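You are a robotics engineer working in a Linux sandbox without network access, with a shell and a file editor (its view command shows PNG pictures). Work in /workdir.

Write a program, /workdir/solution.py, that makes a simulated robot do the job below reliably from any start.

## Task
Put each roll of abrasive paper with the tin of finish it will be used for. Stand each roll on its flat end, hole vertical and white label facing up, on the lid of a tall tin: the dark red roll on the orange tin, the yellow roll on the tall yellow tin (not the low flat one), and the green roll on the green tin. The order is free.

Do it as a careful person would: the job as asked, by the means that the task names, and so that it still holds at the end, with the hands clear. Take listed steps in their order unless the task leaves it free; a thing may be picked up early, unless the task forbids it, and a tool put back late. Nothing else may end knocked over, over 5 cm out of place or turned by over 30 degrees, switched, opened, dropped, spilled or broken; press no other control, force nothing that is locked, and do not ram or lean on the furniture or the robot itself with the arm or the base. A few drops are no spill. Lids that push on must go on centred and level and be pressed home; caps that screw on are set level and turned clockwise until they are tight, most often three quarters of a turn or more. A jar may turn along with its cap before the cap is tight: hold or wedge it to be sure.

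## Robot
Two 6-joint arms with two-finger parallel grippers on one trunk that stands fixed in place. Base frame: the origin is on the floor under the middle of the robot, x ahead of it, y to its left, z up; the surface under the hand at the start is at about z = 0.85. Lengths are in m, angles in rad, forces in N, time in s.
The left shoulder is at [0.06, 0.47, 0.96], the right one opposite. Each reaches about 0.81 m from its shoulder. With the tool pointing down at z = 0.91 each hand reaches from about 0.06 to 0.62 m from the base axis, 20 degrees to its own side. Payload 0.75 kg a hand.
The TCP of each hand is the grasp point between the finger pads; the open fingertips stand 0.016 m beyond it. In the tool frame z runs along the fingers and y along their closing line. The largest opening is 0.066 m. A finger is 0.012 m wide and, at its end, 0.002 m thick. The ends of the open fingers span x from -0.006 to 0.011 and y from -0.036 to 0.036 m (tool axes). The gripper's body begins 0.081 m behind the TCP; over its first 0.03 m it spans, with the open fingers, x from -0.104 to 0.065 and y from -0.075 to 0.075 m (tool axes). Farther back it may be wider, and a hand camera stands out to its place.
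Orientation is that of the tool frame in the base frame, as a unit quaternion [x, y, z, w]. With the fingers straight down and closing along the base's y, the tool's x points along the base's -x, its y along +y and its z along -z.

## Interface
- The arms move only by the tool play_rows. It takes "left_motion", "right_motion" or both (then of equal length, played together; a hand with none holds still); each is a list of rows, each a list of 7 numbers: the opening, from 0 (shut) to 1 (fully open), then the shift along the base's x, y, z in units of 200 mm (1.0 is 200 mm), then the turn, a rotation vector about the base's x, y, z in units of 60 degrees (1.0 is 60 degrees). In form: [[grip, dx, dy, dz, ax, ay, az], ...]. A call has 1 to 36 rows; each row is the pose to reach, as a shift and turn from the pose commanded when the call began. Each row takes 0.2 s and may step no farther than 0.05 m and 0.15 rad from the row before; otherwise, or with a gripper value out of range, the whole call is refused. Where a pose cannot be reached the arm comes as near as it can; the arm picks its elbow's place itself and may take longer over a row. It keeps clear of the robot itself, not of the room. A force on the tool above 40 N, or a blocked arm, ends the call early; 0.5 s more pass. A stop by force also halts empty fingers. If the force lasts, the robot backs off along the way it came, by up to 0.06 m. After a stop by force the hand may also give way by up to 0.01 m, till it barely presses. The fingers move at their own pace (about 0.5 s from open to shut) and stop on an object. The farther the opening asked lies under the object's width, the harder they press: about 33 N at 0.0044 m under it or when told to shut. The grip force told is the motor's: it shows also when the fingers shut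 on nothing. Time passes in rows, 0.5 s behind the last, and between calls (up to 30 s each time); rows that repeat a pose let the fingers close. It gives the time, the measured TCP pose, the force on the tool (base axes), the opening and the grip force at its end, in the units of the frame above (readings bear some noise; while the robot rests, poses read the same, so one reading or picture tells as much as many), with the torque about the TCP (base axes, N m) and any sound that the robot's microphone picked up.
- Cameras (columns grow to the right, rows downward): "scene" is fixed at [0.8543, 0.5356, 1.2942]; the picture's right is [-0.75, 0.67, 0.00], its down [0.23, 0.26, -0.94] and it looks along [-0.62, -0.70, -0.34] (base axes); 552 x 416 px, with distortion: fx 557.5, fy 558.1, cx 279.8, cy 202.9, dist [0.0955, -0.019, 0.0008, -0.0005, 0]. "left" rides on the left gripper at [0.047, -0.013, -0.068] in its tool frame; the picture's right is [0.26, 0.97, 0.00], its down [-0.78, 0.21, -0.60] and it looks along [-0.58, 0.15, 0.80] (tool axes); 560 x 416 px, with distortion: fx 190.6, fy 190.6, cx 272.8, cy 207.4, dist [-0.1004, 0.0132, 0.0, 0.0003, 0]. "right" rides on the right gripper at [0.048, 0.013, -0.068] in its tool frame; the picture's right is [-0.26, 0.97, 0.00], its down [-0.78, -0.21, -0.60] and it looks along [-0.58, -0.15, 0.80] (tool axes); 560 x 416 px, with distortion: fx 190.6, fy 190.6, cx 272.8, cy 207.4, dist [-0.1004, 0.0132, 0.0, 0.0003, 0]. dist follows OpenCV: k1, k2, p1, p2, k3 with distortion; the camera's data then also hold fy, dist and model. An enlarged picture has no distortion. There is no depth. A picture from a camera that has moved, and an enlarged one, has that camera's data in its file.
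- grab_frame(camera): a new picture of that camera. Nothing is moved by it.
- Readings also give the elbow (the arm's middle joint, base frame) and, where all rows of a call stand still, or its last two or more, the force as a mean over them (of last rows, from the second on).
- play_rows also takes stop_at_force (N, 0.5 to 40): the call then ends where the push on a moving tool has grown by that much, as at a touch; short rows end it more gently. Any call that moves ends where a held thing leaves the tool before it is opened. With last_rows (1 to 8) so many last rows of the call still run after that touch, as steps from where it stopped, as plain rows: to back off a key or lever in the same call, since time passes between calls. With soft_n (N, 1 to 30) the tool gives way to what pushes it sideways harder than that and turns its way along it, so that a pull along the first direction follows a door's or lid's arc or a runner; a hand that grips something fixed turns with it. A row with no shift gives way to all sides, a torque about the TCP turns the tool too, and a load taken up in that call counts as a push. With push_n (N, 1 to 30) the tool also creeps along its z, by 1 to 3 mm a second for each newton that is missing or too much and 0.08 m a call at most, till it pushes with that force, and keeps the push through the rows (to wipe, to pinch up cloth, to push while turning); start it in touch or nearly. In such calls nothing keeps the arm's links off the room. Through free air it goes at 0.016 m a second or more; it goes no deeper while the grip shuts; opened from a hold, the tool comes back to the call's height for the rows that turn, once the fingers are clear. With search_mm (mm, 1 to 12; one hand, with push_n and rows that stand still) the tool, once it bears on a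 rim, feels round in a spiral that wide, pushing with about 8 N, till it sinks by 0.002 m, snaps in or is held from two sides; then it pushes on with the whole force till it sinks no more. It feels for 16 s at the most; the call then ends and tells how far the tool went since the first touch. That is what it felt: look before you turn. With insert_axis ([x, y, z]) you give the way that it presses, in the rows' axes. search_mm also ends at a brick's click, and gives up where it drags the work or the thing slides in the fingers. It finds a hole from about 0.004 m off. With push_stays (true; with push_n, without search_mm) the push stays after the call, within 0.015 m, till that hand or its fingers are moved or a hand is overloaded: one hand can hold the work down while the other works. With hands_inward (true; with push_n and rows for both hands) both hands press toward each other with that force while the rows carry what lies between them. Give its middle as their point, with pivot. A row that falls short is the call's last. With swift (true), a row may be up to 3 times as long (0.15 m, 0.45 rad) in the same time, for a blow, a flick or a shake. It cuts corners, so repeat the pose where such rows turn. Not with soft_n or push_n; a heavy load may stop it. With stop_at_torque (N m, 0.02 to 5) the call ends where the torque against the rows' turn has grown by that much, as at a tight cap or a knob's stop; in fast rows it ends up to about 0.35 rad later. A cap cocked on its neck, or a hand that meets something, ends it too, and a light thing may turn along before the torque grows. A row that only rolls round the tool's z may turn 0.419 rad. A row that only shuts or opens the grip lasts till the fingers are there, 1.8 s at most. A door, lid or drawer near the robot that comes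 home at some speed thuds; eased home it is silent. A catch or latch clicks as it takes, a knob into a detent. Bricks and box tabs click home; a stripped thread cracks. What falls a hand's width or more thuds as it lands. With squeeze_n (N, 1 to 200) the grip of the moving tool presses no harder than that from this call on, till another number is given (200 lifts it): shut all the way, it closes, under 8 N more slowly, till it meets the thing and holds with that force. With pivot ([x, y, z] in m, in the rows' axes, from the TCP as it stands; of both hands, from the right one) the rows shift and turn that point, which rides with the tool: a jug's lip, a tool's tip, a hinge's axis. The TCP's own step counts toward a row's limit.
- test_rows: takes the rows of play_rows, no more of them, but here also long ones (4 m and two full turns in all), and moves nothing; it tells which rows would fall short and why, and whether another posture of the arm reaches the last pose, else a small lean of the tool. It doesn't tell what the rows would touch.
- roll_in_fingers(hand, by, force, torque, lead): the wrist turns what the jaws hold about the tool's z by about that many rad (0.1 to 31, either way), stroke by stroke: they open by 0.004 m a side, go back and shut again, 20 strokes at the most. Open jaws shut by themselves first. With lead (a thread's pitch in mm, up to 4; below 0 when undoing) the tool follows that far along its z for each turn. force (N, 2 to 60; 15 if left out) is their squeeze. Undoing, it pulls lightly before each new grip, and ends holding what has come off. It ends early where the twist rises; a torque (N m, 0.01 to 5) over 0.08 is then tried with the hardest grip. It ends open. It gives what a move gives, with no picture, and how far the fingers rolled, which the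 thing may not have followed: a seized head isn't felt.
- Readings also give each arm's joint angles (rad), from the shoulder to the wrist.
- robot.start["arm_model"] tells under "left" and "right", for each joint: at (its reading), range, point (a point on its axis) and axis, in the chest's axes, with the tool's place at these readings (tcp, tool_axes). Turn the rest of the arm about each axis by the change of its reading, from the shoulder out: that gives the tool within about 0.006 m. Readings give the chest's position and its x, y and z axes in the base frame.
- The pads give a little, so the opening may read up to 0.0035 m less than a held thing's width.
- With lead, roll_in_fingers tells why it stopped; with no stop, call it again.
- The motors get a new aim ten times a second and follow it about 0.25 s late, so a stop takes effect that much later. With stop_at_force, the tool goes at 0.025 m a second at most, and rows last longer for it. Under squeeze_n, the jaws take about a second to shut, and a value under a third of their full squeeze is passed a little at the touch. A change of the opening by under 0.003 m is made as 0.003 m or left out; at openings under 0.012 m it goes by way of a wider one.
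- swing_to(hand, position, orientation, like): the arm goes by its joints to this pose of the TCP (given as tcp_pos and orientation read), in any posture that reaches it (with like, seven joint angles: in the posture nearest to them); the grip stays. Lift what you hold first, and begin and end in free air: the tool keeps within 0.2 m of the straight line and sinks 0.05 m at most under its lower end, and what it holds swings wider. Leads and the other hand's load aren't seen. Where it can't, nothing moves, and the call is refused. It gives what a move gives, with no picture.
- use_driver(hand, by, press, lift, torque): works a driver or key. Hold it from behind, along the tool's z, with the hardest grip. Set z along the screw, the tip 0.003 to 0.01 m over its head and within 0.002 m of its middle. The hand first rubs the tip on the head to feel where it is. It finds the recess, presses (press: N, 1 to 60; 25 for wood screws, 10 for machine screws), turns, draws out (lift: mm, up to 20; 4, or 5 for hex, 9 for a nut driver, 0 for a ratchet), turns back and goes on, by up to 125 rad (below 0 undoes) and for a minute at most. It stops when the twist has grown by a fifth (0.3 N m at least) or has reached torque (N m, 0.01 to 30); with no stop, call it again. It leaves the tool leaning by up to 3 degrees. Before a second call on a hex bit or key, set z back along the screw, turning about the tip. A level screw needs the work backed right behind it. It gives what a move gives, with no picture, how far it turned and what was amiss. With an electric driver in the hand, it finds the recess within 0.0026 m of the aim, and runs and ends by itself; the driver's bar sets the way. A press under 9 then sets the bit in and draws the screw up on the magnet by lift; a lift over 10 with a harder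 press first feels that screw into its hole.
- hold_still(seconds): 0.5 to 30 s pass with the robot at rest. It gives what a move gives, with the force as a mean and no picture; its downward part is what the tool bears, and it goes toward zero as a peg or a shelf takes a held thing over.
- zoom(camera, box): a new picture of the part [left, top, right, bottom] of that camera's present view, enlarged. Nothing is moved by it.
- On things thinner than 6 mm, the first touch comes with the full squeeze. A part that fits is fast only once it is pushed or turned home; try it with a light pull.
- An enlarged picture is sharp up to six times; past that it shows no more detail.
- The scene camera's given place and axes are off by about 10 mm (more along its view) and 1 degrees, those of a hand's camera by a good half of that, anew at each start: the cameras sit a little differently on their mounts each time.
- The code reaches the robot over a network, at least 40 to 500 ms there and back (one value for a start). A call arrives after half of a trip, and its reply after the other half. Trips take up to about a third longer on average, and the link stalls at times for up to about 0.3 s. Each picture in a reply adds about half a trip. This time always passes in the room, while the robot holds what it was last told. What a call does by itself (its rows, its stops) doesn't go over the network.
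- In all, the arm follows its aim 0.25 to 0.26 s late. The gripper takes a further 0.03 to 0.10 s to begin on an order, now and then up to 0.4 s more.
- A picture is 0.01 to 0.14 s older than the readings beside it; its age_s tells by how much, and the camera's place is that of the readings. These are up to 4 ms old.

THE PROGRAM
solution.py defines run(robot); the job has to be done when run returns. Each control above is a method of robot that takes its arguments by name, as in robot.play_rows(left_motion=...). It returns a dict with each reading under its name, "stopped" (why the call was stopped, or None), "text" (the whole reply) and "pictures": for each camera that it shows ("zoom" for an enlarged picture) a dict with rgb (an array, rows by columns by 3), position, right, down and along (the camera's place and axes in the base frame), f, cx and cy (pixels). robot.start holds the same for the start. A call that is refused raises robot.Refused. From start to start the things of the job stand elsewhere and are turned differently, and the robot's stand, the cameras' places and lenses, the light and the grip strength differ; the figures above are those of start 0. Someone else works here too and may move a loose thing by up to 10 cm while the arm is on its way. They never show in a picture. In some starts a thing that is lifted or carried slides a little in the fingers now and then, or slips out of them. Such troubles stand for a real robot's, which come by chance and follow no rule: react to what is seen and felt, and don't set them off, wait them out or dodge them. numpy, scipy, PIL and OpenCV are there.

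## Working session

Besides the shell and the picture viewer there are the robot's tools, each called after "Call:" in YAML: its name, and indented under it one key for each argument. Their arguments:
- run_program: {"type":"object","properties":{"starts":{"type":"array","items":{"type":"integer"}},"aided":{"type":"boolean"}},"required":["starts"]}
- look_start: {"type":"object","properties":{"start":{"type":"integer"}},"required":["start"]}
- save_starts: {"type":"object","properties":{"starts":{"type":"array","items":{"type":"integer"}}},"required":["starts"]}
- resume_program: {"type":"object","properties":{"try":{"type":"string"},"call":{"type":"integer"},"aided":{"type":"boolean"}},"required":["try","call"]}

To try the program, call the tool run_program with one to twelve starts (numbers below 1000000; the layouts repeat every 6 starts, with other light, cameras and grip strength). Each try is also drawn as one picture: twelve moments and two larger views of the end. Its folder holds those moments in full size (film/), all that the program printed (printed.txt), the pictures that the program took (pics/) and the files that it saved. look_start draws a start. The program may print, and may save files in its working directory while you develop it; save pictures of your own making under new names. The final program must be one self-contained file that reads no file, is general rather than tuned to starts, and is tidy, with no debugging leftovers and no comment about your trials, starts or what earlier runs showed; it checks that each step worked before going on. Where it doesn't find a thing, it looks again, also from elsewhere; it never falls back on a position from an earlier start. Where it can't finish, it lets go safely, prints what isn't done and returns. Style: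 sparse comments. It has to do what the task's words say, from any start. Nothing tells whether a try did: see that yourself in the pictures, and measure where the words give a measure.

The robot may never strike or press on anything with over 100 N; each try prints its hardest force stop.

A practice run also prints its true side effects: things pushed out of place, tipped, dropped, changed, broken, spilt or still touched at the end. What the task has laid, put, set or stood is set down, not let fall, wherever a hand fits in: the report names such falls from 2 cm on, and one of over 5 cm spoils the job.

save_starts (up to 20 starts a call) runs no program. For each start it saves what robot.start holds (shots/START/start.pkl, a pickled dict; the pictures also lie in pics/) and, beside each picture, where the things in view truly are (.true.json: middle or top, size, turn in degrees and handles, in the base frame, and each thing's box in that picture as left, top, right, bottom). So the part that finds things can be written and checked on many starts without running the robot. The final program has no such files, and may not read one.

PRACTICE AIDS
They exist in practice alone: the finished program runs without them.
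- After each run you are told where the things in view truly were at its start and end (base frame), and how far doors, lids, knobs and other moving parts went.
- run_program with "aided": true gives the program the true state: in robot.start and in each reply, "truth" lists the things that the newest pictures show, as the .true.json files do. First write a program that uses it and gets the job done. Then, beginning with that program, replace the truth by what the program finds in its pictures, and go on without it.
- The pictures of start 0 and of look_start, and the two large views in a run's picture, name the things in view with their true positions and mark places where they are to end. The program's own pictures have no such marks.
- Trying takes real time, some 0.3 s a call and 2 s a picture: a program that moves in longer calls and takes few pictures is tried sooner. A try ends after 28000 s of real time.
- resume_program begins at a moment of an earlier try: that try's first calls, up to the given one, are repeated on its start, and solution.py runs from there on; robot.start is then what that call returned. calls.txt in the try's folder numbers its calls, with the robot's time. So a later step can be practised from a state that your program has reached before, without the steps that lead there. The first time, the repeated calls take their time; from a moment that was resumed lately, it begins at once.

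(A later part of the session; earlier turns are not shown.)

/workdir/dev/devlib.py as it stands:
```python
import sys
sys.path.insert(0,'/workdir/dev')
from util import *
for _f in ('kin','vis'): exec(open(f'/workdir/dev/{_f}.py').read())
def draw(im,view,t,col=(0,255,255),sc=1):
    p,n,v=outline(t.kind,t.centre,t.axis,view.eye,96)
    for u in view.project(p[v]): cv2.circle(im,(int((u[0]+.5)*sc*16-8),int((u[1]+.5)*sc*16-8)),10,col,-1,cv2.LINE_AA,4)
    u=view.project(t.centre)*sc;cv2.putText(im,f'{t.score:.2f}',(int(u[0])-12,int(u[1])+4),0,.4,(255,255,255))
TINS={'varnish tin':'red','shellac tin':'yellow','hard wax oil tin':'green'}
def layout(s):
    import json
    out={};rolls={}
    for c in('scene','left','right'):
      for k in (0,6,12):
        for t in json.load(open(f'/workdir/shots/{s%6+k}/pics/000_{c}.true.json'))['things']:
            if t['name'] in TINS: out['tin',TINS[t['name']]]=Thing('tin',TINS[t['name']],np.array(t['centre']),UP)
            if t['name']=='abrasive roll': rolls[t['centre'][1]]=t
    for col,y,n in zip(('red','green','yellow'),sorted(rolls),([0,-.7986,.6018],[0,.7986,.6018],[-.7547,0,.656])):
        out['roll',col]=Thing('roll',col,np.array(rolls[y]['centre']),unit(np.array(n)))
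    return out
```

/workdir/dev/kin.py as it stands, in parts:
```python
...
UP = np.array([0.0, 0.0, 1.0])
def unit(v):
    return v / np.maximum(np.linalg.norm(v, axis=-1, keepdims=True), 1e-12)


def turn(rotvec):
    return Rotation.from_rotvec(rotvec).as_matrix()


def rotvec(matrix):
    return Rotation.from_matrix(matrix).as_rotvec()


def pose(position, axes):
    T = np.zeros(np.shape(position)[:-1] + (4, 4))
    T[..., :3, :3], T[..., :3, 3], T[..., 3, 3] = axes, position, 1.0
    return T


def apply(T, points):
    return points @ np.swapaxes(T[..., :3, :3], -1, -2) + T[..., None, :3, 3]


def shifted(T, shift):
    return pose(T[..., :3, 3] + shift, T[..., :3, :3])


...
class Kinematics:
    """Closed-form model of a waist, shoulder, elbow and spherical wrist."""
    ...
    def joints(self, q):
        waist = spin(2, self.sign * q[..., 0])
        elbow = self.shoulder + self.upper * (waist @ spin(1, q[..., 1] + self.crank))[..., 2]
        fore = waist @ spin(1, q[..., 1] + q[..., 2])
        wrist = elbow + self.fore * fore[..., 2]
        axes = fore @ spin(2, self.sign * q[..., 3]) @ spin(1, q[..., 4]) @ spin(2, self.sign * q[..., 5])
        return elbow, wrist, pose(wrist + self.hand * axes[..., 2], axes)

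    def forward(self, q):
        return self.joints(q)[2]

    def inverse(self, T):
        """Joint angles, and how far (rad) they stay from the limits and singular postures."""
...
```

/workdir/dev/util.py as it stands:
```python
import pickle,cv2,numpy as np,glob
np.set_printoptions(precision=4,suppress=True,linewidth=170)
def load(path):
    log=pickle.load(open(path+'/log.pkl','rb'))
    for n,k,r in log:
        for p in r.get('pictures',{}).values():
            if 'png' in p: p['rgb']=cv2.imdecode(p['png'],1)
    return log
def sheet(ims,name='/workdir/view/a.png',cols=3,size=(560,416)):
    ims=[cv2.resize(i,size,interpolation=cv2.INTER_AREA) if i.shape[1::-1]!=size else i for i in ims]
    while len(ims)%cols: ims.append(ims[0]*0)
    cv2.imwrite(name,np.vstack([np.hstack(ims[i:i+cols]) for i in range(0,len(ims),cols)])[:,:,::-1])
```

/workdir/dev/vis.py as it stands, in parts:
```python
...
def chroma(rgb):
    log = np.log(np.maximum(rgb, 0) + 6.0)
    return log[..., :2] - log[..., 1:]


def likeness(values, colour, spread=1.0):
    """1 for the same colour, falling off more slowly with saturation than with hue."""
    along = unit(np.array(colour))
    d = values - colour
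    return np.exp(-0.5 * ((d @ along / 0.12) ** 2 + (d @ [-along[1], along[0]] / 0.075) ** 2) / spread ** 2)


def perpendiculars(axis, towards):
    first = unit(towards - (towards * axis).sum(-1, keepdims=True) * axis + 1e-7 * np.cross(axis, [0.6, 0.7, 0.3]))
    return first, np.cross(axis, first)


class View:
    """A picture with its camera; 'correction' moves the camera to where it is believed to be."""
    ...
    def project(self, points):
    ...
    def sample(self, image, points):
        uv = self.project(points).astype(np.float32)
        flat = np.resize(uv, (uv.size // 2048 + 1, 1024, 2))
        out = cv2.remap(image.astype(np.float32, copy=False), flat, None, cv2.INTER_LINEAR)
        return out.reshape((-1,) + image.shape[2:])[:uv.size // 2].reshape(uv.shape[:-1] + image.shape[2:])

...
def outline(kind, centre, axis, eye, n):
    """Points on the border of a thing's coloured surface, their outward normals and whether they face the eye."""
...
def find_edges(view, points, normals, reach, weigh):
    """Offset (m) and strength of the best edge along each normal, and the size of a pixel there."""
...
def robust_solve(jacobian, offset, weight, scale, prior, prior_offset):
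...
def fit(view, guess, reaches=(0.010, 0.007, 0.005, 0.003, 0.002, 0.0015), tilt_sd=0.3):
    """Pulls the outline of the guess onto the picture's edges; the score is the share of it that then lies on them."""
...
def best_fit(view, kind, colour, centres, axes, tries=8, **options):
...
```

View /workdir/view/a.png

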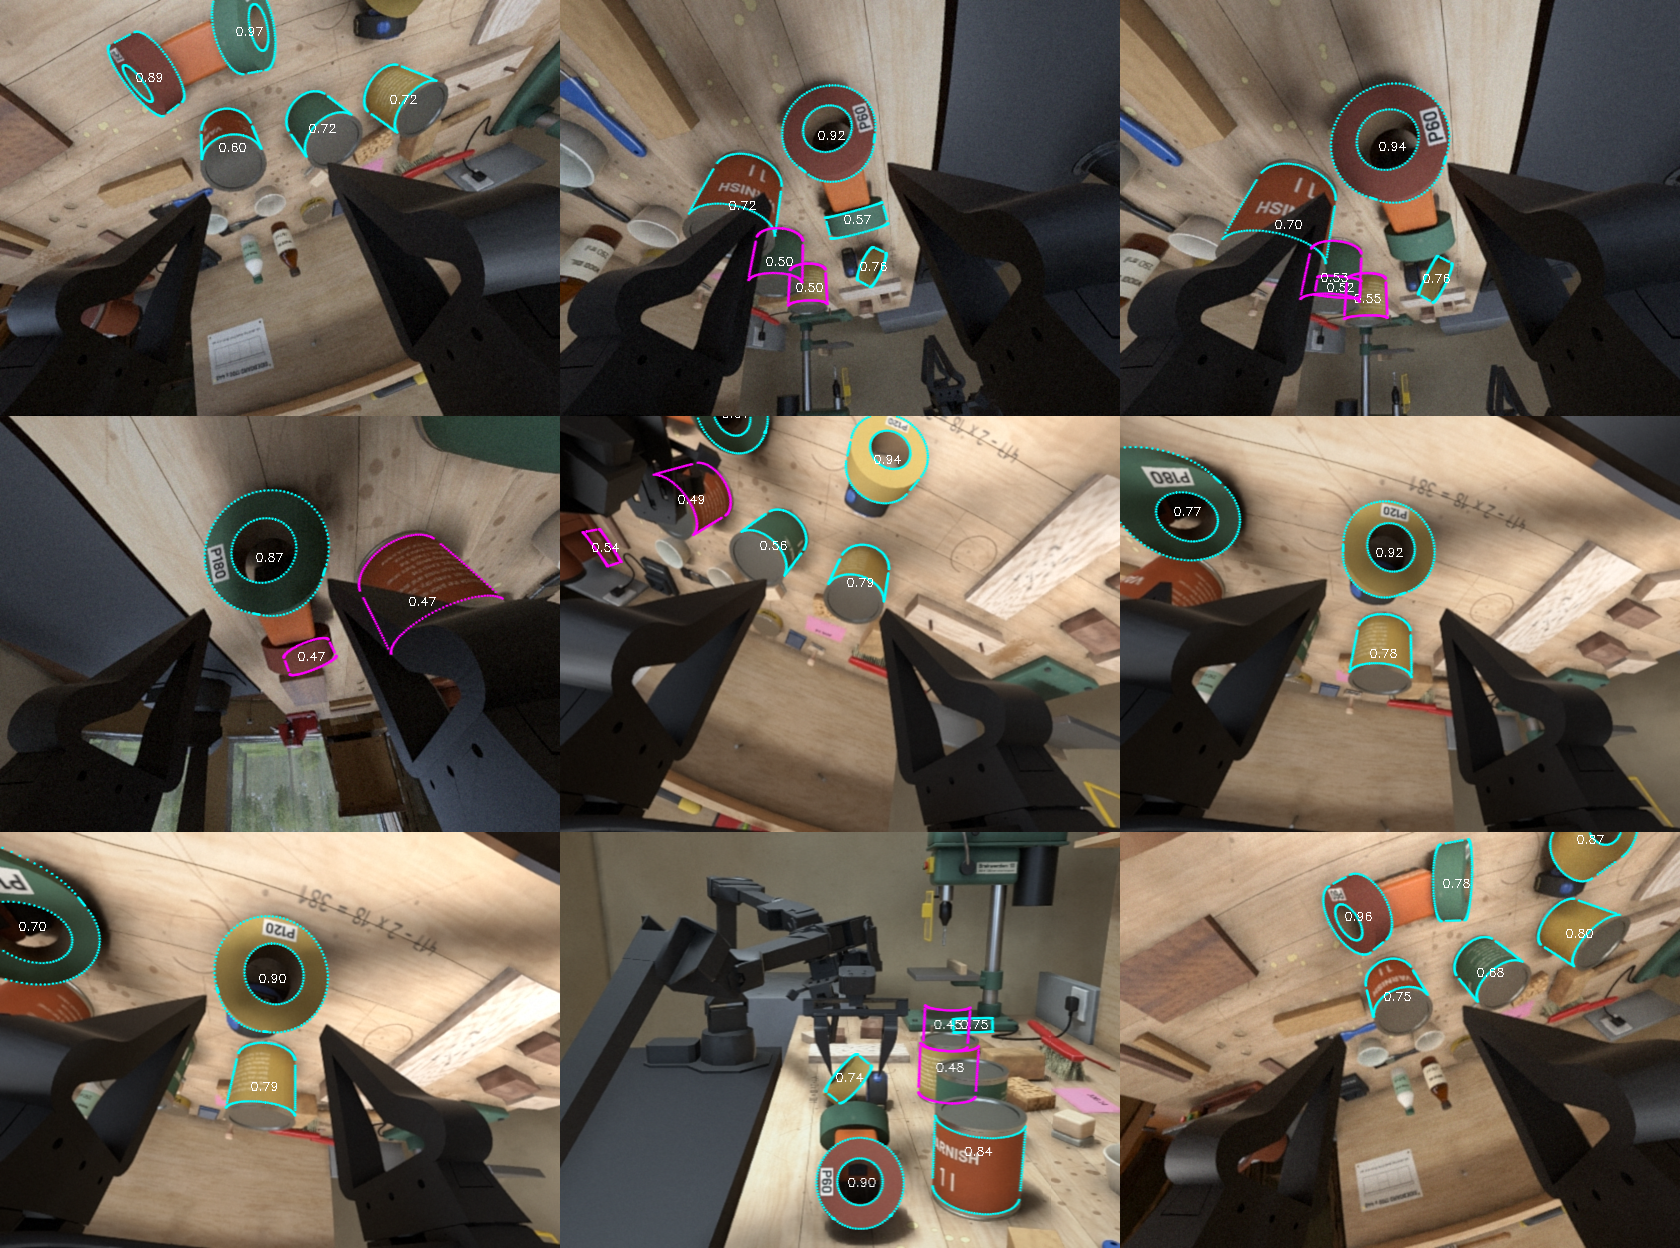

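```bash
cd /workdir; rm -f view/*.png; cat > /tmp/f.py <<'E'
import sys;sys.path.insert(0,'dev')
from devlib import *
def jac(k,q):
    T=k.forward(q);J=[]
    for j in range(6):
        d=np.zeros(6);d[j]=1e-5;N=k.forward(q+d);J.append(np.r_[N[:3,3]-T[:3,3],rotvec(N[:3,:3]@T[:3,:3].T)]/1e-5)
    return np.array(J).T
rows=[]
for path in sorted(glob.glob('runs/00[45]_*')):
    log=load(path);st=log[0][2]
    kin={h:Kinematics(st['arm_model'][h],np.array(st['chest position'])) for h in('left','right')}
    cmd={};D=[]
    for n,k,r in log[1:]:
        if n=='swing_to': h=k['hand'];cmd[h]=pose(np.array(k['position']),Rotation.from_quat(k['orientation']).as_matrix())
        elif n=='play_rows':
            h=[x for x in k if 'motion' in x][0][:-7];cmd[h]=shifted(cmd[h],np.array(k[h+'_motion'][-1][1:4])*.2)
        else: continue
        q=np.delete(r[h+'_joint angles'],2);e=q-kin[h].inverse(cmd[h])[0];J=jac(kin[h],q)
        tau=J.T@np.r_[r[h+'_ft_force'],r[h+'_wrist_torque']]
        el,wr,T=kin[h].joints(q);S=kin[h].shoulder
        ro=lambda p:np.hypot(*(p-S)[:2])
        if n=='swing_to' or len(D)%9==0: print(path[-7:],h[0],'q',q[1:3].round(2),'r',np.round([np.sin(q[1]+.196)*.306,ro(wr),ro(T[:3,3])],2),'e',(1000*e).round(0),'tau',tau.round(1)[:3])
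        D.append(np.r_[e,tau])
    D=np.array(D)
    if len(D)>20: print([np.polyfit(D[-25:,j],D[-25:,6+j],1).round(2) for j in range(6)])
E
python3 /tmp/f.py
```

```text
_start6 r q [0.15 1.04] r [0.1  0.38 0.45] e [ 4.  1. 15.  3.  7. -2.] tau [-0.1  2.   5.8]
_start6 r q [-0.09  1.74] r [0.03 0.33 0.35] e [ 1. 33. -5. -4.  5.  3.] tau [-0.3 -0.  -4.5]
_start6 r q [-0.08  1.88] r [0.04 0.33 0.35] e [-4.  2. -4. -3.  8.  2.] tau [-0.4 -2.1 -2. ]
_start6 r q [0.68 0.78] r [0.24 0.53 0.49] e [ -5.  -0.  22.   6. -11.  -6.] tau [-1.4  2.8  6.2]
_start6 l q [0.19 1.03] r [0.11 0.4  0.46] e [ 6. 42.  7.  1. 12.  3.] tau [0.4 2.3 0.7]
_start6 l q [0.14 1.48] r [0.1  0.4  0.42] e [-4. 40. -5.  7.  5. -6.] tau [ 0.4 -0.4 -5.8]
_start6 l q [0.15 1.62] r [0.1  0.4  0.42] e [ 3.  1. -4.  3.  8. -2.] tau [ 0.7 -2.3 -2.6]
_start7 r q [0.18 1.04] r [0.11 0.4  0.46] e [ 4. 38. 16.  3.  7.  1.] tau [0.  3.4 2.7]
_start7 r q [0.19 1.36] r [0.12 0.42 0.44] e [ 3.  3.  1. -4.  3.  5.] tau [ 0.2 -2.4 -2.8]
_start7 r q [0.23 1.49] r [0.13 0.42 0.45] e [-4.  2.  0. -3.  4.  5.] tau [-0.3 -2.1 -2.2]
_start7 l q [0.15 1.04] r [0.1  0.38 0.45] e [-5.  5. 11.  8. 13. -7.] tau [-0.5  2.4  5.8]
_start7 l q [0.6  0.74] r [0.22 0.51 0.54] e [-2.  4. 14. -8. -0.  5.] tau [0.3 3.8 7.3]
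_start7 l q [0.61 0.9 ] r [0.22 0.52 0.56] e [-2.  9. -5. -4.  8.  3.] tau [-0.7 -3.3 -2.9]
_start7 l q [-0.02  1.67] r [0.05 0.35 0.38] e [ 3. 36. -6.  4.  6. -3.] tau [ 0.5 -0.2 -5. ]
_start7 l q [0.  1.8] r [0.06 0.35 0.39] e [ 4. -1. -3.  5.  7. -7.] tau [ 0.5 -2.2 -2.1]
_start9 r q [0.14 1.05] r [0.1  0.38 0.45] e [ 6. -2. 23.  1.  4.  8.] tau [0.1 1.7 4.9]
_start9 r q [0.13 1.48] r [0.1  0.4  0.42] e [ 3. 36.  1. -5.  1. -1.] tau [-0.3 -0.5 -5.1]
_start9 r q [0.14 1.61] r [0.1  0.4  0.42] e [-5.  2. -7. -5. 12.  3.] tau [-0.5 -2.1 -2.1]
_start9 l q [0.15 1.04] r [0.1  0.38 0.45] e [ 4.  5. 12.  1. 10.  5.] tau [-0.1  2.1  5.6]
_start9 l q [0.92 0.36] r [0.27 0.56 0.6 ] e [-0.  9. 10. -8.  2.  7.] tau [ 0.1 -0.4  0.8]
_start9 l q [0.1  1.53] r [0.09 0.39 0.41] e [ 3. 40. -7.  5. 10. -8.] tau [ 1.  -0.4 -5.3]
_start9 l q [0.12 1.66] r [0.09 0.39 0.42] e [ 4.  2. -5.  3.  9. -4.] tau [ 0.2 -2.1 -2.3]
start14 l q [-0.19  1.51] r [0.   0.29 0.29] e [ 6. 28. -5. -4. -1.  1.] tau [ 0.1  0.  -4. ]
start14 r q [-0.2   1.51] r [0.   0.29 0.29] e [ 7. 27. -1. -6. -6.  7.] tau [-0.1 -0.2 -4.4]
start14 r q [-0.2   1.51] r [-0.    0.29  0.29] e [ 3. 25.  2. -4. -3. -0.] tau [ 0.2 -0.3 -1.8]
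start14 r q [0.61 0.67] r [0.22 0.51 0.61] e [-2.  2. 22.  4. -1.  7.] tau [-1.3  3.5  7.3]
start14 r q [0.59 0.88] r [0.22 0.51 0.61] e [-0. 38. 15.  1. -0.  2.] tau [-0.5  4.6  4.6]
start14 r q [0.63 0.73] r [0.22 0.52 0.61] e [ 3. 49. -4. -1.  7.  2.] tau [ 1.6 -2.7 -7.5]
[array([265.24,   0.25]), array([-110.42,    4.29]), array([621.67,  -4.26]), array([-1.82,  0.03]), array([-1130.79,     2.34]), array([6.51, 0.01])]
start15 l q [-0.19  1.5 ] r [0.   0.29 0.29] e [ 4. 30. -7. -1. -1.  6.] tau [ 0.  -0.2 -4.3]
start15 r q [-0.19  1.51] r [0.   0.29 0.29] e [ 4. 30. -5. -2. -1.  2.] tau [ 0.  -0.1 -4.2]
start15 r q [-0.2   1.52] r [-0.    0.29  0.29] e [ 2. 23.  4. -1. -1. -0.] tau [-0.   0.5 -2.3]
start15 r q [0.61 0.66] r [0.22 0.51 0.61] e [-4. 10.  8.  7.  5. -2.] tau [-1.1  3.8  6.7]
start15 r q [0.59 0.88] r [0.22 0.51 0.61] e [-0. 37. 17.  1. -7. -2.] tau [-0.2  4.7  3.9]
start15 r q [0.63 0.74] r [0.22 0.52 0.61] e [ 2. 49.  1.  2.  6. -3.] tau [ 1.3 -2.3 -6.9]
[array([183.04,   0.51]), array([-115.79,    4.51]), array([529.77,  -3.66]), array([-50.97,   0.21]), array([-544.74,   -0.25]), array([1.66, 0.01])]
```

```bash
cd /workdir; cat > /tmp/f.py <<'E'
import sys;sys.path.insert(0,'dev')
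from devlib import *
log=load('runs/005_start14');ims=[]
for n,k,r in log[1:]:
    if 'left_width' in r: st=r
    if n=='grab_frame' and k['camera']!='scene' and len(ims)<6:
        h=k['camera'];p=r['pictures'][h];v=View(p);T=pose(np.array(st[h+'_tcp_pos']),Rotation.from_quat(st[h+'_orientation']).as_matrix())
        im=np.clip((p['rgb']/255.)**.5*255,0,255).astype('u1');sc=2
        im=cv2.resize(im,None,fx=sc,fy=sc,interpolation=cv2.INTER_CUBIC);w=st[h+'_width']/2
        for s in(-1,1):
            P=np.array([[.006,w,.016],[-.004,w,.016],[.006,w+.0015,.016],[.020,w+.02,-.022],[-.022,w+.003,-.022],[.020,w+.003,-.022]])*[1,s,1]
            for u in v.project(apply(T,P)): cv2.circle(im,tuple(((u+.5)*sc).astype(int)),3,(255,0,0),-1)
        ims.append(im[230:830,100:1120])
sheet([ims[0],ims[2],ims[3],ims[5]],cols=2,size=(850,500))
E
python3 /tmp/f.py
```

```text
(no output)
```

View /workdir/view/a.png

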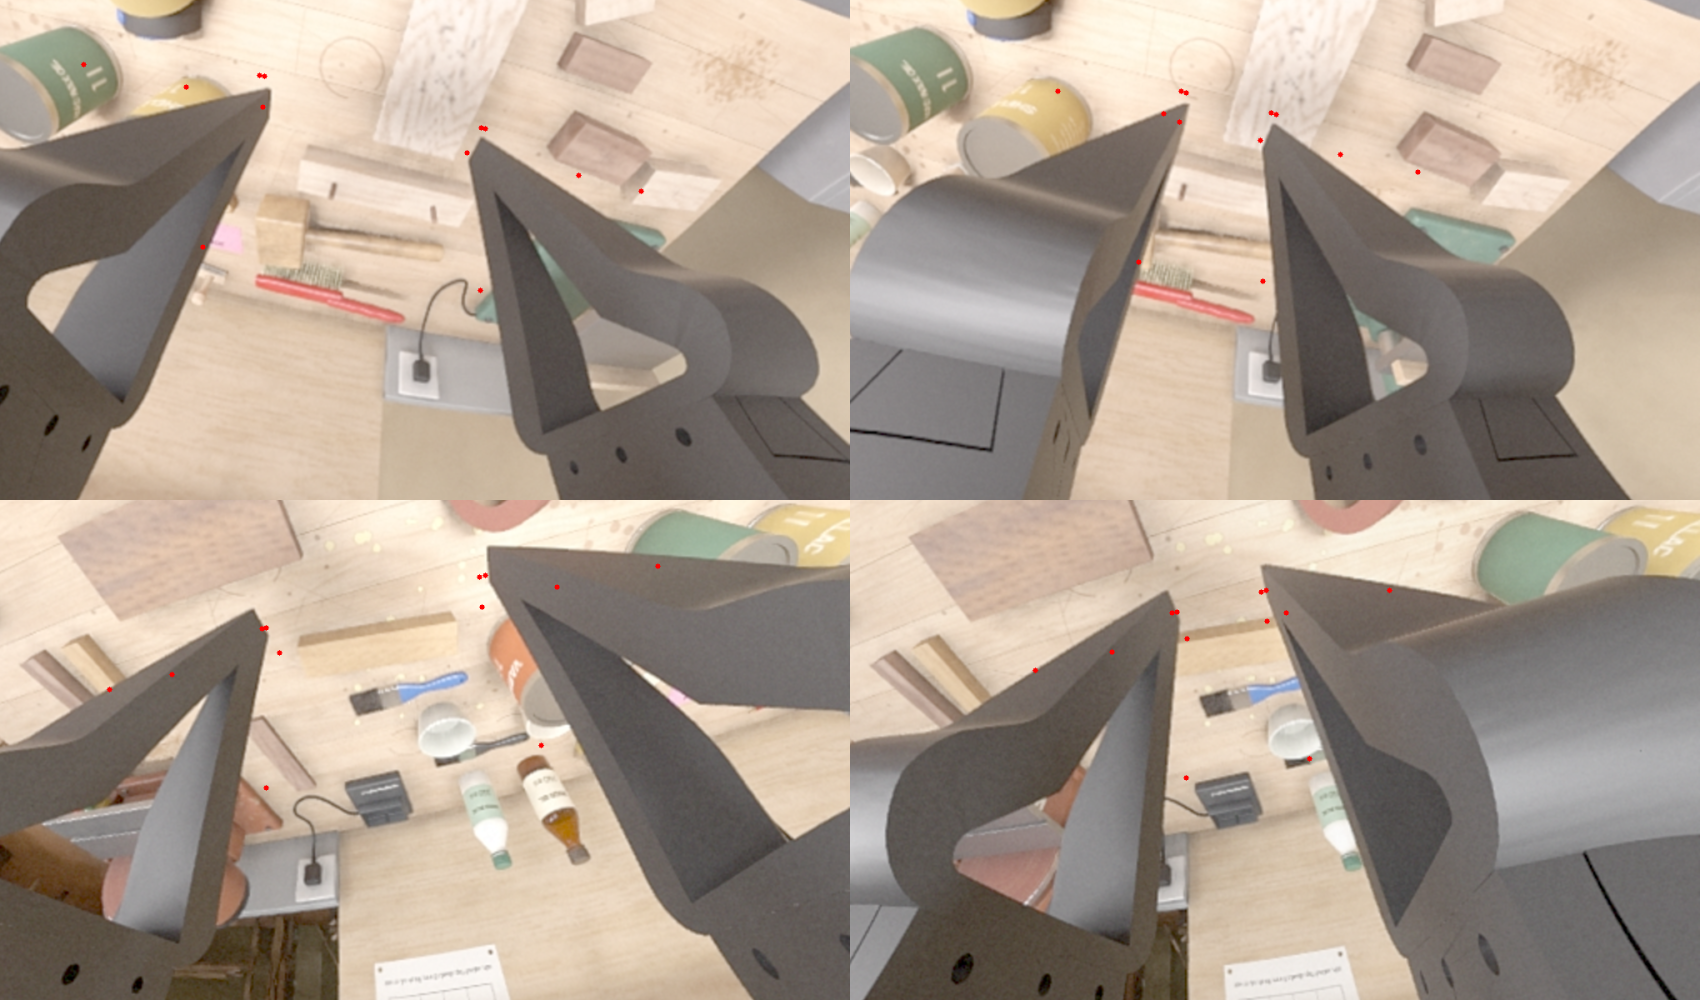

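```bash
cd /workdir; rm -f view/*.png; cat >> dev/vis.py <<'E'


# Straight edges of a finger that the hand camera sees, in tool axes, with y measured from the pad.
FINGER_EDGES = np.array([
    [[0.0055, 0.0015, 0.016], [0.0170, 0.0160, -0.014]],
    [[0.0055, 0.0, 0.016], [-0.0045, 0.0, 0.016]],
    [[-0.0045, 0.0, 0.016], [-0.0240, 0.003, -0.028]],
])


def on_fingers(points, width):
    points = points + [0, width / 2, 0]
    return np.stack([points * [1, -1, 1], points])


def finger_outline(T, width, eye):
    s = np.concatenate([np.linspace(0.06, 1, 24), np.linspace(0.25, 0.8, 6), np.linspace(0.06, 1, 24)])[:, None]
    start, end = np.repeat(FINGER_EDGES, (24, 6, 24), 0).transpose(1, 0, 2)
    points, ahead, core = (apply(T, on_fingers(p, width).reshape(-1, 3)) for p in (
        start + s * (end - start), start + (s + 1) * (end - start), start * 0 + [0, 0.004, 0]))
    normals = unit(np.cross(ahead - points, points - eye))
    return points, normals * np.sign((normals * (points - core)).sum(-1, keepdims=True))


def locate_fingers(view, T, width):
    """Pose of the hand as its own camera sees it, given the pose T that was read, and the share of edges found."""
    points, normals = finger_outline(T, width, view.eye)
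    span = np.arange(-0.014, 0.0141, 0.00175)
    shifts = np.stack(np.meshgrid(span, span, span), -1).reshape(-1, 1, 3)
    bright = np.log(cv2.GaussianBlur(view.rgb.mean(-1), (0, 0), 1.5) + 15)
    step = view.sample(bright, (points + 0.0016 * normals)[::2] + shifts) - view.sample(bright, (points - 0.0016 * normals)[::2] + shifts)
    seen = shifted(T, shifts[np.tanh(2 * step).mean(-1).argmax(), 0])
    for reach in (0.003, 0.002, 0.0015, 0.001, 0.001):
        points, normals = finger_outline(seen, width, view.eye)
        offset, strength, pixel, free = find_edges(
            view, points, normals, reach, lambda inner, outer: np.clip(outer.sum(-1) / (inner.sum(-1) + 30) - 1, 0, 1))
        jacobian = np.column_stack([normals, np.cross(points - seen[:3, 3], normals)])
        drift = np.r_[T[:3, 3] - seen[:3, 3], rotvec(T[:3, :3] @ seen[:3, :3].T)]
        stiffness = np.diag([100, 100, 100, 400, 400, 400])
        x = robust_solve(jacobian, offset, strength * free, np.maximum(pixel, reach / 4), stiffness, stiffness @ drift)
        seen = pose(seen[:3, 3] + x[:3], turn(x[3:]) @ seen[:3, :3])
    return seen, np.mean((np.abs(offset - jacobian @ x) < 1.5 * pixel) & (strength > 0.3))
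E
cat > /tmp/f.py <<'E'
import sys;sys.path.insert(0,'dev')
import devlib
from devlib import *
from scipy.optimize import least_squares
data=[]
def Tof(st,h): return pose(np.array(st[h+'_tcp_pos']),Rotation.from_quat(st[h+'_orientation']).as_matrix())
for s in range(18):
    d=pickle.load(open(f'shots/{s}/start.pkl','rb'))
    for h in('left','right'): data.append(((s,h),View(d['pictures'][h]),Tof(d,h),d[h+'_width']))
for path in ('005_start14','005_start15','003_start3'):
    for n,k,r in load('runs/'+path) if path[2]=='5' else pickle.load(open('runs/'+path+'/log.pkl','rb')):
        if 'left_width' in r: st=r
        if n=='grab_frame' and k['camera']!='scene' and st[k['camera']+'_width']>.02 and (st['time_s']<20):
            h=k['camera'];data.append(((int(path[9:]),h),View(r['pictures'][h]),Tof(st,h),st[h+'_width']))
keys=sorted(set(d[0] for d in data))
def model(m):
    return np.array([[[m[0],m[1],.016],[m[2],m[3],-.014]],[[m[0],0,.016],[m[4],0,.016]],[[m[4],m[7],.016],[m[5],m[6],-.028]]])
m=np.array([.0055,.0015,.017,.016,-.0045,-.024,.003,0.])
for it in range(4):
    devlib.FINGER_EDGES=model(m);obs=[];M={};sc=[]
    for key,v,T,w in data:
        S,score=locate_fingers(v,T,w);sc.append(score);M.setdefault(key,np.linalg.inv(T)@S)
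        P,N=finger_outline(S,w,v.eye)
        o,st,px,fr=find_edges(v,P,N,.002,lambda i,o:np.clip(o.sum(-1)/(i.sum(-1)+30)-1,0,1))
        Ti=np.linalg.inv(T);eye=apply(Ti,v.eye[None])[0]
        obs.append((keys.index(key),w,eye,unit(apply(Ti,P+o[:,None]*N)-eye),(st>.3)*1.))
    seg=np.tile(np.repeat([0,1,2],(24,6,24)),2);side=np.repeat([-1,1],54)
    def res(x):
        E=model(x[:8]);X=x[8:].reshape(-1,6);out=[]
        for i,w,eye,ray,ok in obs:
            Q=(E[seg]+[0,w/2,0]);Q[...,1]*=side[:,None];Q=Q@turn(X[i,3:]).T+X[i,:3]-eye
            out.append((unit(np.cross(Q[:,0],Q[:,1]))*ray).sum(-1)*190*ok)
        return np.concatenate(out+[X[:,:3].ravel()/.004*.7,X[:,3:].ravel()/.008*1.5,[(x[0]+x[4]-.001)/.0003,x[7]/.0001]])
    x0=np.r_[m,np.concatenate([np.r_[M[k][:3,3],rotvec(M[k][:3,:3])] for k in keys])]
    r=least_squares(res,x0,loss='soft_l1',f_scale=.7,x_scale=.001,max_nfev=12);m=r.x[:8];X=r.x[8:].reshape(-1,6)
    print(m*1000,'score',np.percentile(sc,[0,10,50]),'rms',np.median(abs(r.fun[r.fun!=0])),'mean',X.mean(0)*1000,'sd',X.std(0)*1000)
devlib.FINGER_EDGES=model(m)
for key,v,T,w in data:
    if key[0] in(14,15,3):
        S,score=locate_fingers(v,T,w);Mx=np.linalg.inv(T)@S;print(key,w,(Mx[:3,3]*1000).round(1),np.degrees(rotvec(Mx[:3,:3])).round(1),round(score,2))
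E
time python3 /tmp/f.py
```

```text
[  6.7899   5.8283  13.4062  18.25    -7.5571 -23.6277   5.2108   0.8144] score [0.1852 0.2519 0.2963] rms 0.21378215264856176 mean [ 2.2122 -0.8671 -7.6176 -0.3585 -0.1185  0.3745] sd [5.1908 3.9684 5.3825 1.1718 0.8123 2.9926]
[  7.0069   4.2472  13.1406  16.7919  -5.9659 -21.8068   4.9173   0.6131] score [0.5648 0.7593 0.8611] rms 0.12990617954355438 mean [ 1.6532 -0.8495 -4.6306 -0.0805 -0.3845  1.2202] sd [5.2668 3.9359 5.9703 3.0031 3.4329 5.3118]
[  5.6987   2.3777  11.7396  15.1469  -4.6458 -20.614    4.4548   0.1008] score [0.4815 0.7889 0.8704] rms 0.13675472918013581 mean [ 2.1127 -0.8481 -0.3199 -0.0229 -0.4402  1.2574] sd [5.254  3.9199 5.9182 3.1893 3.2062 5.2686]
[  5.3555   2.0014  11.4611  14.7049  -4.3008 -20.1696   4.285   -0.0293] score [0.5    0.8407 0.9722] rms 0.11859175252268289 mean [ 2.1906 -0.8521  0.7412 -0.3253 -0.0314  1.2324] sd [5.2608 3.9204 5.8914 3.1723 3.108  5.4637]
(3, 'left') 0.0659 [ 5.8 -9.2  4.9] [-0.  -0.   0.1] 0.94
(3, 'right') 0.0659 [2.6 0.6 5.1] [-0. -0. -0.] 0.98
(14, 'left') 0.0659 [-3.3  2.5  1. ] [ 0.1 -0.  -0.1] 0.97
(14, 'right') 0.0659 [ 9.6  1.3 -3.8] [ 0.2  0.  -0.4] 0.98
(15, 'left') 0.0659 [ 6.4  0.8 -6.8] [-0.   0.   0.1] 0.99
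(15, 'right') 0.0659 [ 6.   8.8 -4.6] [ 0.1 -0.1 -0.2] 0.99
(14, 'left') 0.0659 [-3.2  2.3  0.9] [ 0.1 -0.  -0.1] 0.99
(14, 'left') 0.0459 [-3.2  1.7  0.6] [ 0.1 -0.  -0.1] 1.0
(14, 'left') 0.0259 [-2.9  1.7 -0. ] [ 0.1 -0.  -0. ] 0.98
(14, 'right') 0.0659 [ 9.6  1.5 -3.4] [ 0.2  0.  -0.4] 0.99
(14, 'right') 0.0459 [ 9.6  1.4 -3.7] [ 0.1  0.  -0.3] 0.99
(14, 'right') 0.0259 [ 9.6  1.3 -3.8] [ 0.1  0.  -0.2] 1.0
(15, 'left') 0.0659 [ 6.6  0.4 -6.6] [0. 0. 0.] 0.9
(15, 'left') 0.0461 [ 6.4  0.5 -6.1] [-0.  -0.   0.1] 0.97
(15, 'left') 0.0259 [ 6.7  0.4 -6.8] [-0. -0.  0.] 0.99
(15, 'right') 0.0659 [ 6.3  8.4 -4.8] [ 0.1 -0.1 -0.1] 1.0
(15, 'right') 0.0461 [ 5.9  8.3 -4.6] [ 0.1 -0.1 -0.1] 1.0
(15, 'right') 0.0259 [ 6.1  8.5 -4.9] [ 0.1 -0.1 -0.1] 0.99
(3, 'right') 0.0659 [1.3 0.7 6.8] [-0.1 -0.   0.1] 0.96
(3, 'right') 0.0659 [2.3 0.9 5.5] [-0. -0. -0.] 0.94
(3, 'right') 0.0659 [ 6.4 -1.5 -5.9] [ 0. -0. -0.] 0.54
(3, 'right') 0.0461 [1.6 0.6 5.3] [-0. -0.  0.] 0.7
(3, 'right') 0.0259 [2.1 0.8 4. ] [-0. -0.  0.] 0.72
real	0m39.385s
user	0m46.085s
sys	0m1.884s
```

```bash
cd /workdir; python3 - <<'E'
import re
s=open('dev/vis.py').read()
s=s.replace("""    [[0.0055, 0.0015, 0.016], [0.0170, 0.0160, -0.014]],
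    [[0.0055, 0.0, 0.016], [-0.0045, 0.0, 0.016]],
    [[-0.0045, 0.0, 0.016], [-0.0240, 0.003, -0.028]],""","""    [[0.0073, 0.0020, 0.016], [0.0134, 0.0147, -0.014]],
    [[0.0073, 0.0, 0.016], [-0.0023, 0.0, 0.016]],
    [[-0.0023, 0.0, 0.016], [-0.0182, 0.0043, -0.028]],""").replace("np.arange(-0.014, 0.0141, 0.00175)","np.arange(-0.018, 0.0181, 0.0018)").replace("start * 0 + [0, 0.004, 0]","start * 0 + [0.002, 0.004, 0]")
open('dev/vis.py','w').write(s)
E
cat > /tmp/d.py <<'E'
import sys;sys.path.insert(0,'dev')
import devlib
from devlib import *
pics=[]
for s in range(18):
    d=pickle.load(open(f'shots/{s}/start.pkl','rb'))
    for c in('scene','left','right'): pics.append((s,c,d['pictures'][c]))
for s in (6,7,9):
    for n,k,r in load(f'runs/004_start{s}')[1:]:
        for c,p in r['pictures'].items(): pics.append((s,c,p))
LAY=[layout(s) for s in range(6)]
views=[];own={}
for s,c,p in pics:
    v=View(p);L=LAY[s%6];got=[]
    for key,t in L.items():
        g=np.arange(-.04,.041,.008);a,b=perpendiculars(unit(t.centre-v.eye),UP)
        C=(t.centre+g[:,None,None]*a+g[None,:,None]*b).reshape(-1,3)
        f=best_fit(v,*key,C,np.tile(t.axis,(len(C),1)),tries=2,tilt_sd=.05)
        if f.score>(.85 if key[0]=='roll' else .65) and np.linalg.norm(f.centre-t.centre)<.05: got.append((f,t));own.setdefault(key,[]).append(f.own)
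    if sum(f.kind=='roll' for f,t in got)>=1 and len(got)>=3: views.append((v,got,c))
for k,o in own.items(): print(k,len(o),np.mean(o,0),np.std(o,0),np.min(o,0),np.max(o,0))
print(len(views))
names=['HOLE_R','WRAP_R','WRAP_LOW','WRAP_HIGH','ROLL_H']
ya=LAY[0]['roll','yellow'].axis.copy()
for it in range(4):
    H=np.eye(8)*1e-3;g=np.zeros(8);res=[]
    for v,got,c in views:
        Js=[];os=[];ws=[]
        for f,t in got:
            f=fit(v,f,(.002,.0015));ax=t.axis if (t.kind,t.colour)!=('roll','yellow') else ya
            P,N,ok=outline(f.kind,f.centre,f.axis,v.eye,96)
            o,st,px,fr=find_edges(v,P,N,.0015,lambda i,o:likeness(chroma(i),f.own,1.2)*(1-.85*likeness(chroma(o),f.own,.8)))
            w=ok*fr*(st>.2)/(1+(o/px)**2)**2/px**2
            J=np.zeros((len(P),14));J[:,:3]=N;J[:,3:6]=np.cross(P-v.eye,N)
            for i,nm in enumerate(names):
                x=getattr(devlib,nm);setattr(devlib,nm,x+1e-5);J[:,6+i]=((outline(f.kind,f.centre,f.axis,v.eye,96)[0]-P)*N).sum(1)/1e-5;setattr(devlib,nm,x)
            J[:,11]=px*(f.kind=='roll')*1
            lever=np.cross(P-f.centre,N)
            if (t.kind,t.colour)==('roll','yellow'):
                a,b=perpendiculars(ya,UP);J[:,12]=lever@a;J[:,13]=lever@b
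            o=o+N@(f.centre-t.centre)+lever@np.cross(ax,f.axis)
            Js.append(J);os.append(o);ws.append(w)
        J=np.vstack(Js);o=np.concatenate(os);w=np.concatenate(ws)
        A=(J.T*w)@J;b_=(J.T*w)@o;Ai=np.linalg.inv(A[:6,:6])
        H+=A[6:,6:]-A[6:,:6]@Ai@A[:6,6:];g+=b_[6:]-A[6:,:6]@Ai@b_[:6]
    x=np.linalg.solve(H,g)
    for i,nm in enumerate(names[:4]): setattr(devlib,nm,getattr(devlib,nm)+x[i])
    a,b=perpendiculars(ya,UP);ya=turn(x[6]*a+x[7]*b)@ya
    print([round(getattr(devlib,n)*1000,2) for n in names],'dH',x[4]*1000,'bias px',x[5],ya)
E
time python3 /tmp/d.py
```

```text
('tin', 'yellow') 32 [0.2008 0.5356] [0.0303 0.0638] [0.1542 0.4229] [0.3135 0.7322]
('tin', 'green') 15 [-0.1433  0.2566] [0.049  0.0374] [-0.2175  0.1796] [-0.0398  0.3246]
('roll', 'yellow') 39 [0.1678 0.5387] [0.0287 0.0387] [0.1135 0.4429] [0.23   0.6163]
('tin', 'red') 38 [0.6324 0.4774] [0.0422 0.0475] [0.5309 0.3775] [0.7266 0.569 ]
('roll', 'green') 19 [-0.2668  0.1929] [0.0204 0.0203] [-0.3144  0.1312] [-0.2252  0.2425]
('roll', 'red') 25 [0.5071 0.1509] [0.0366 0.0394] [0.4493 0.0856] [0.5816 0.2474]
25
[np.float64(25.38), np.float64(54.1), np.float64(-50.81), np.float64(49.43), 36.0] dH 0.10030360536997028 bias px -0.17712842882649524 [-0.747   0.086   0.6592]
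[np.float64(25.34), np.float64(54.09), np.float64(-50.77), np.float64(49.38), 36.0] dH 0.11272769881713103 bias px -0.17296266006786504 [-0.7465  0.0856  0.6599]
[np.float64(25.33), np.float64(54.09), np.float64(-50.76), np.float64(49.36), 36.0] dH 0.11247067739680702 bias px -0.1732904747447218 [-0.7465  0.0854  0.6599]
[np.float64(25.33), np.float64(54.09), np.float64(-50.81), np.float64(49.38), 36.0] dH 0.1166148488082228 bias px -0.1729013166674527 [-0.7464  0.0855  0.66  ]
real	0m16.846s
user	0m16.400s
sys	0m0.389s
```

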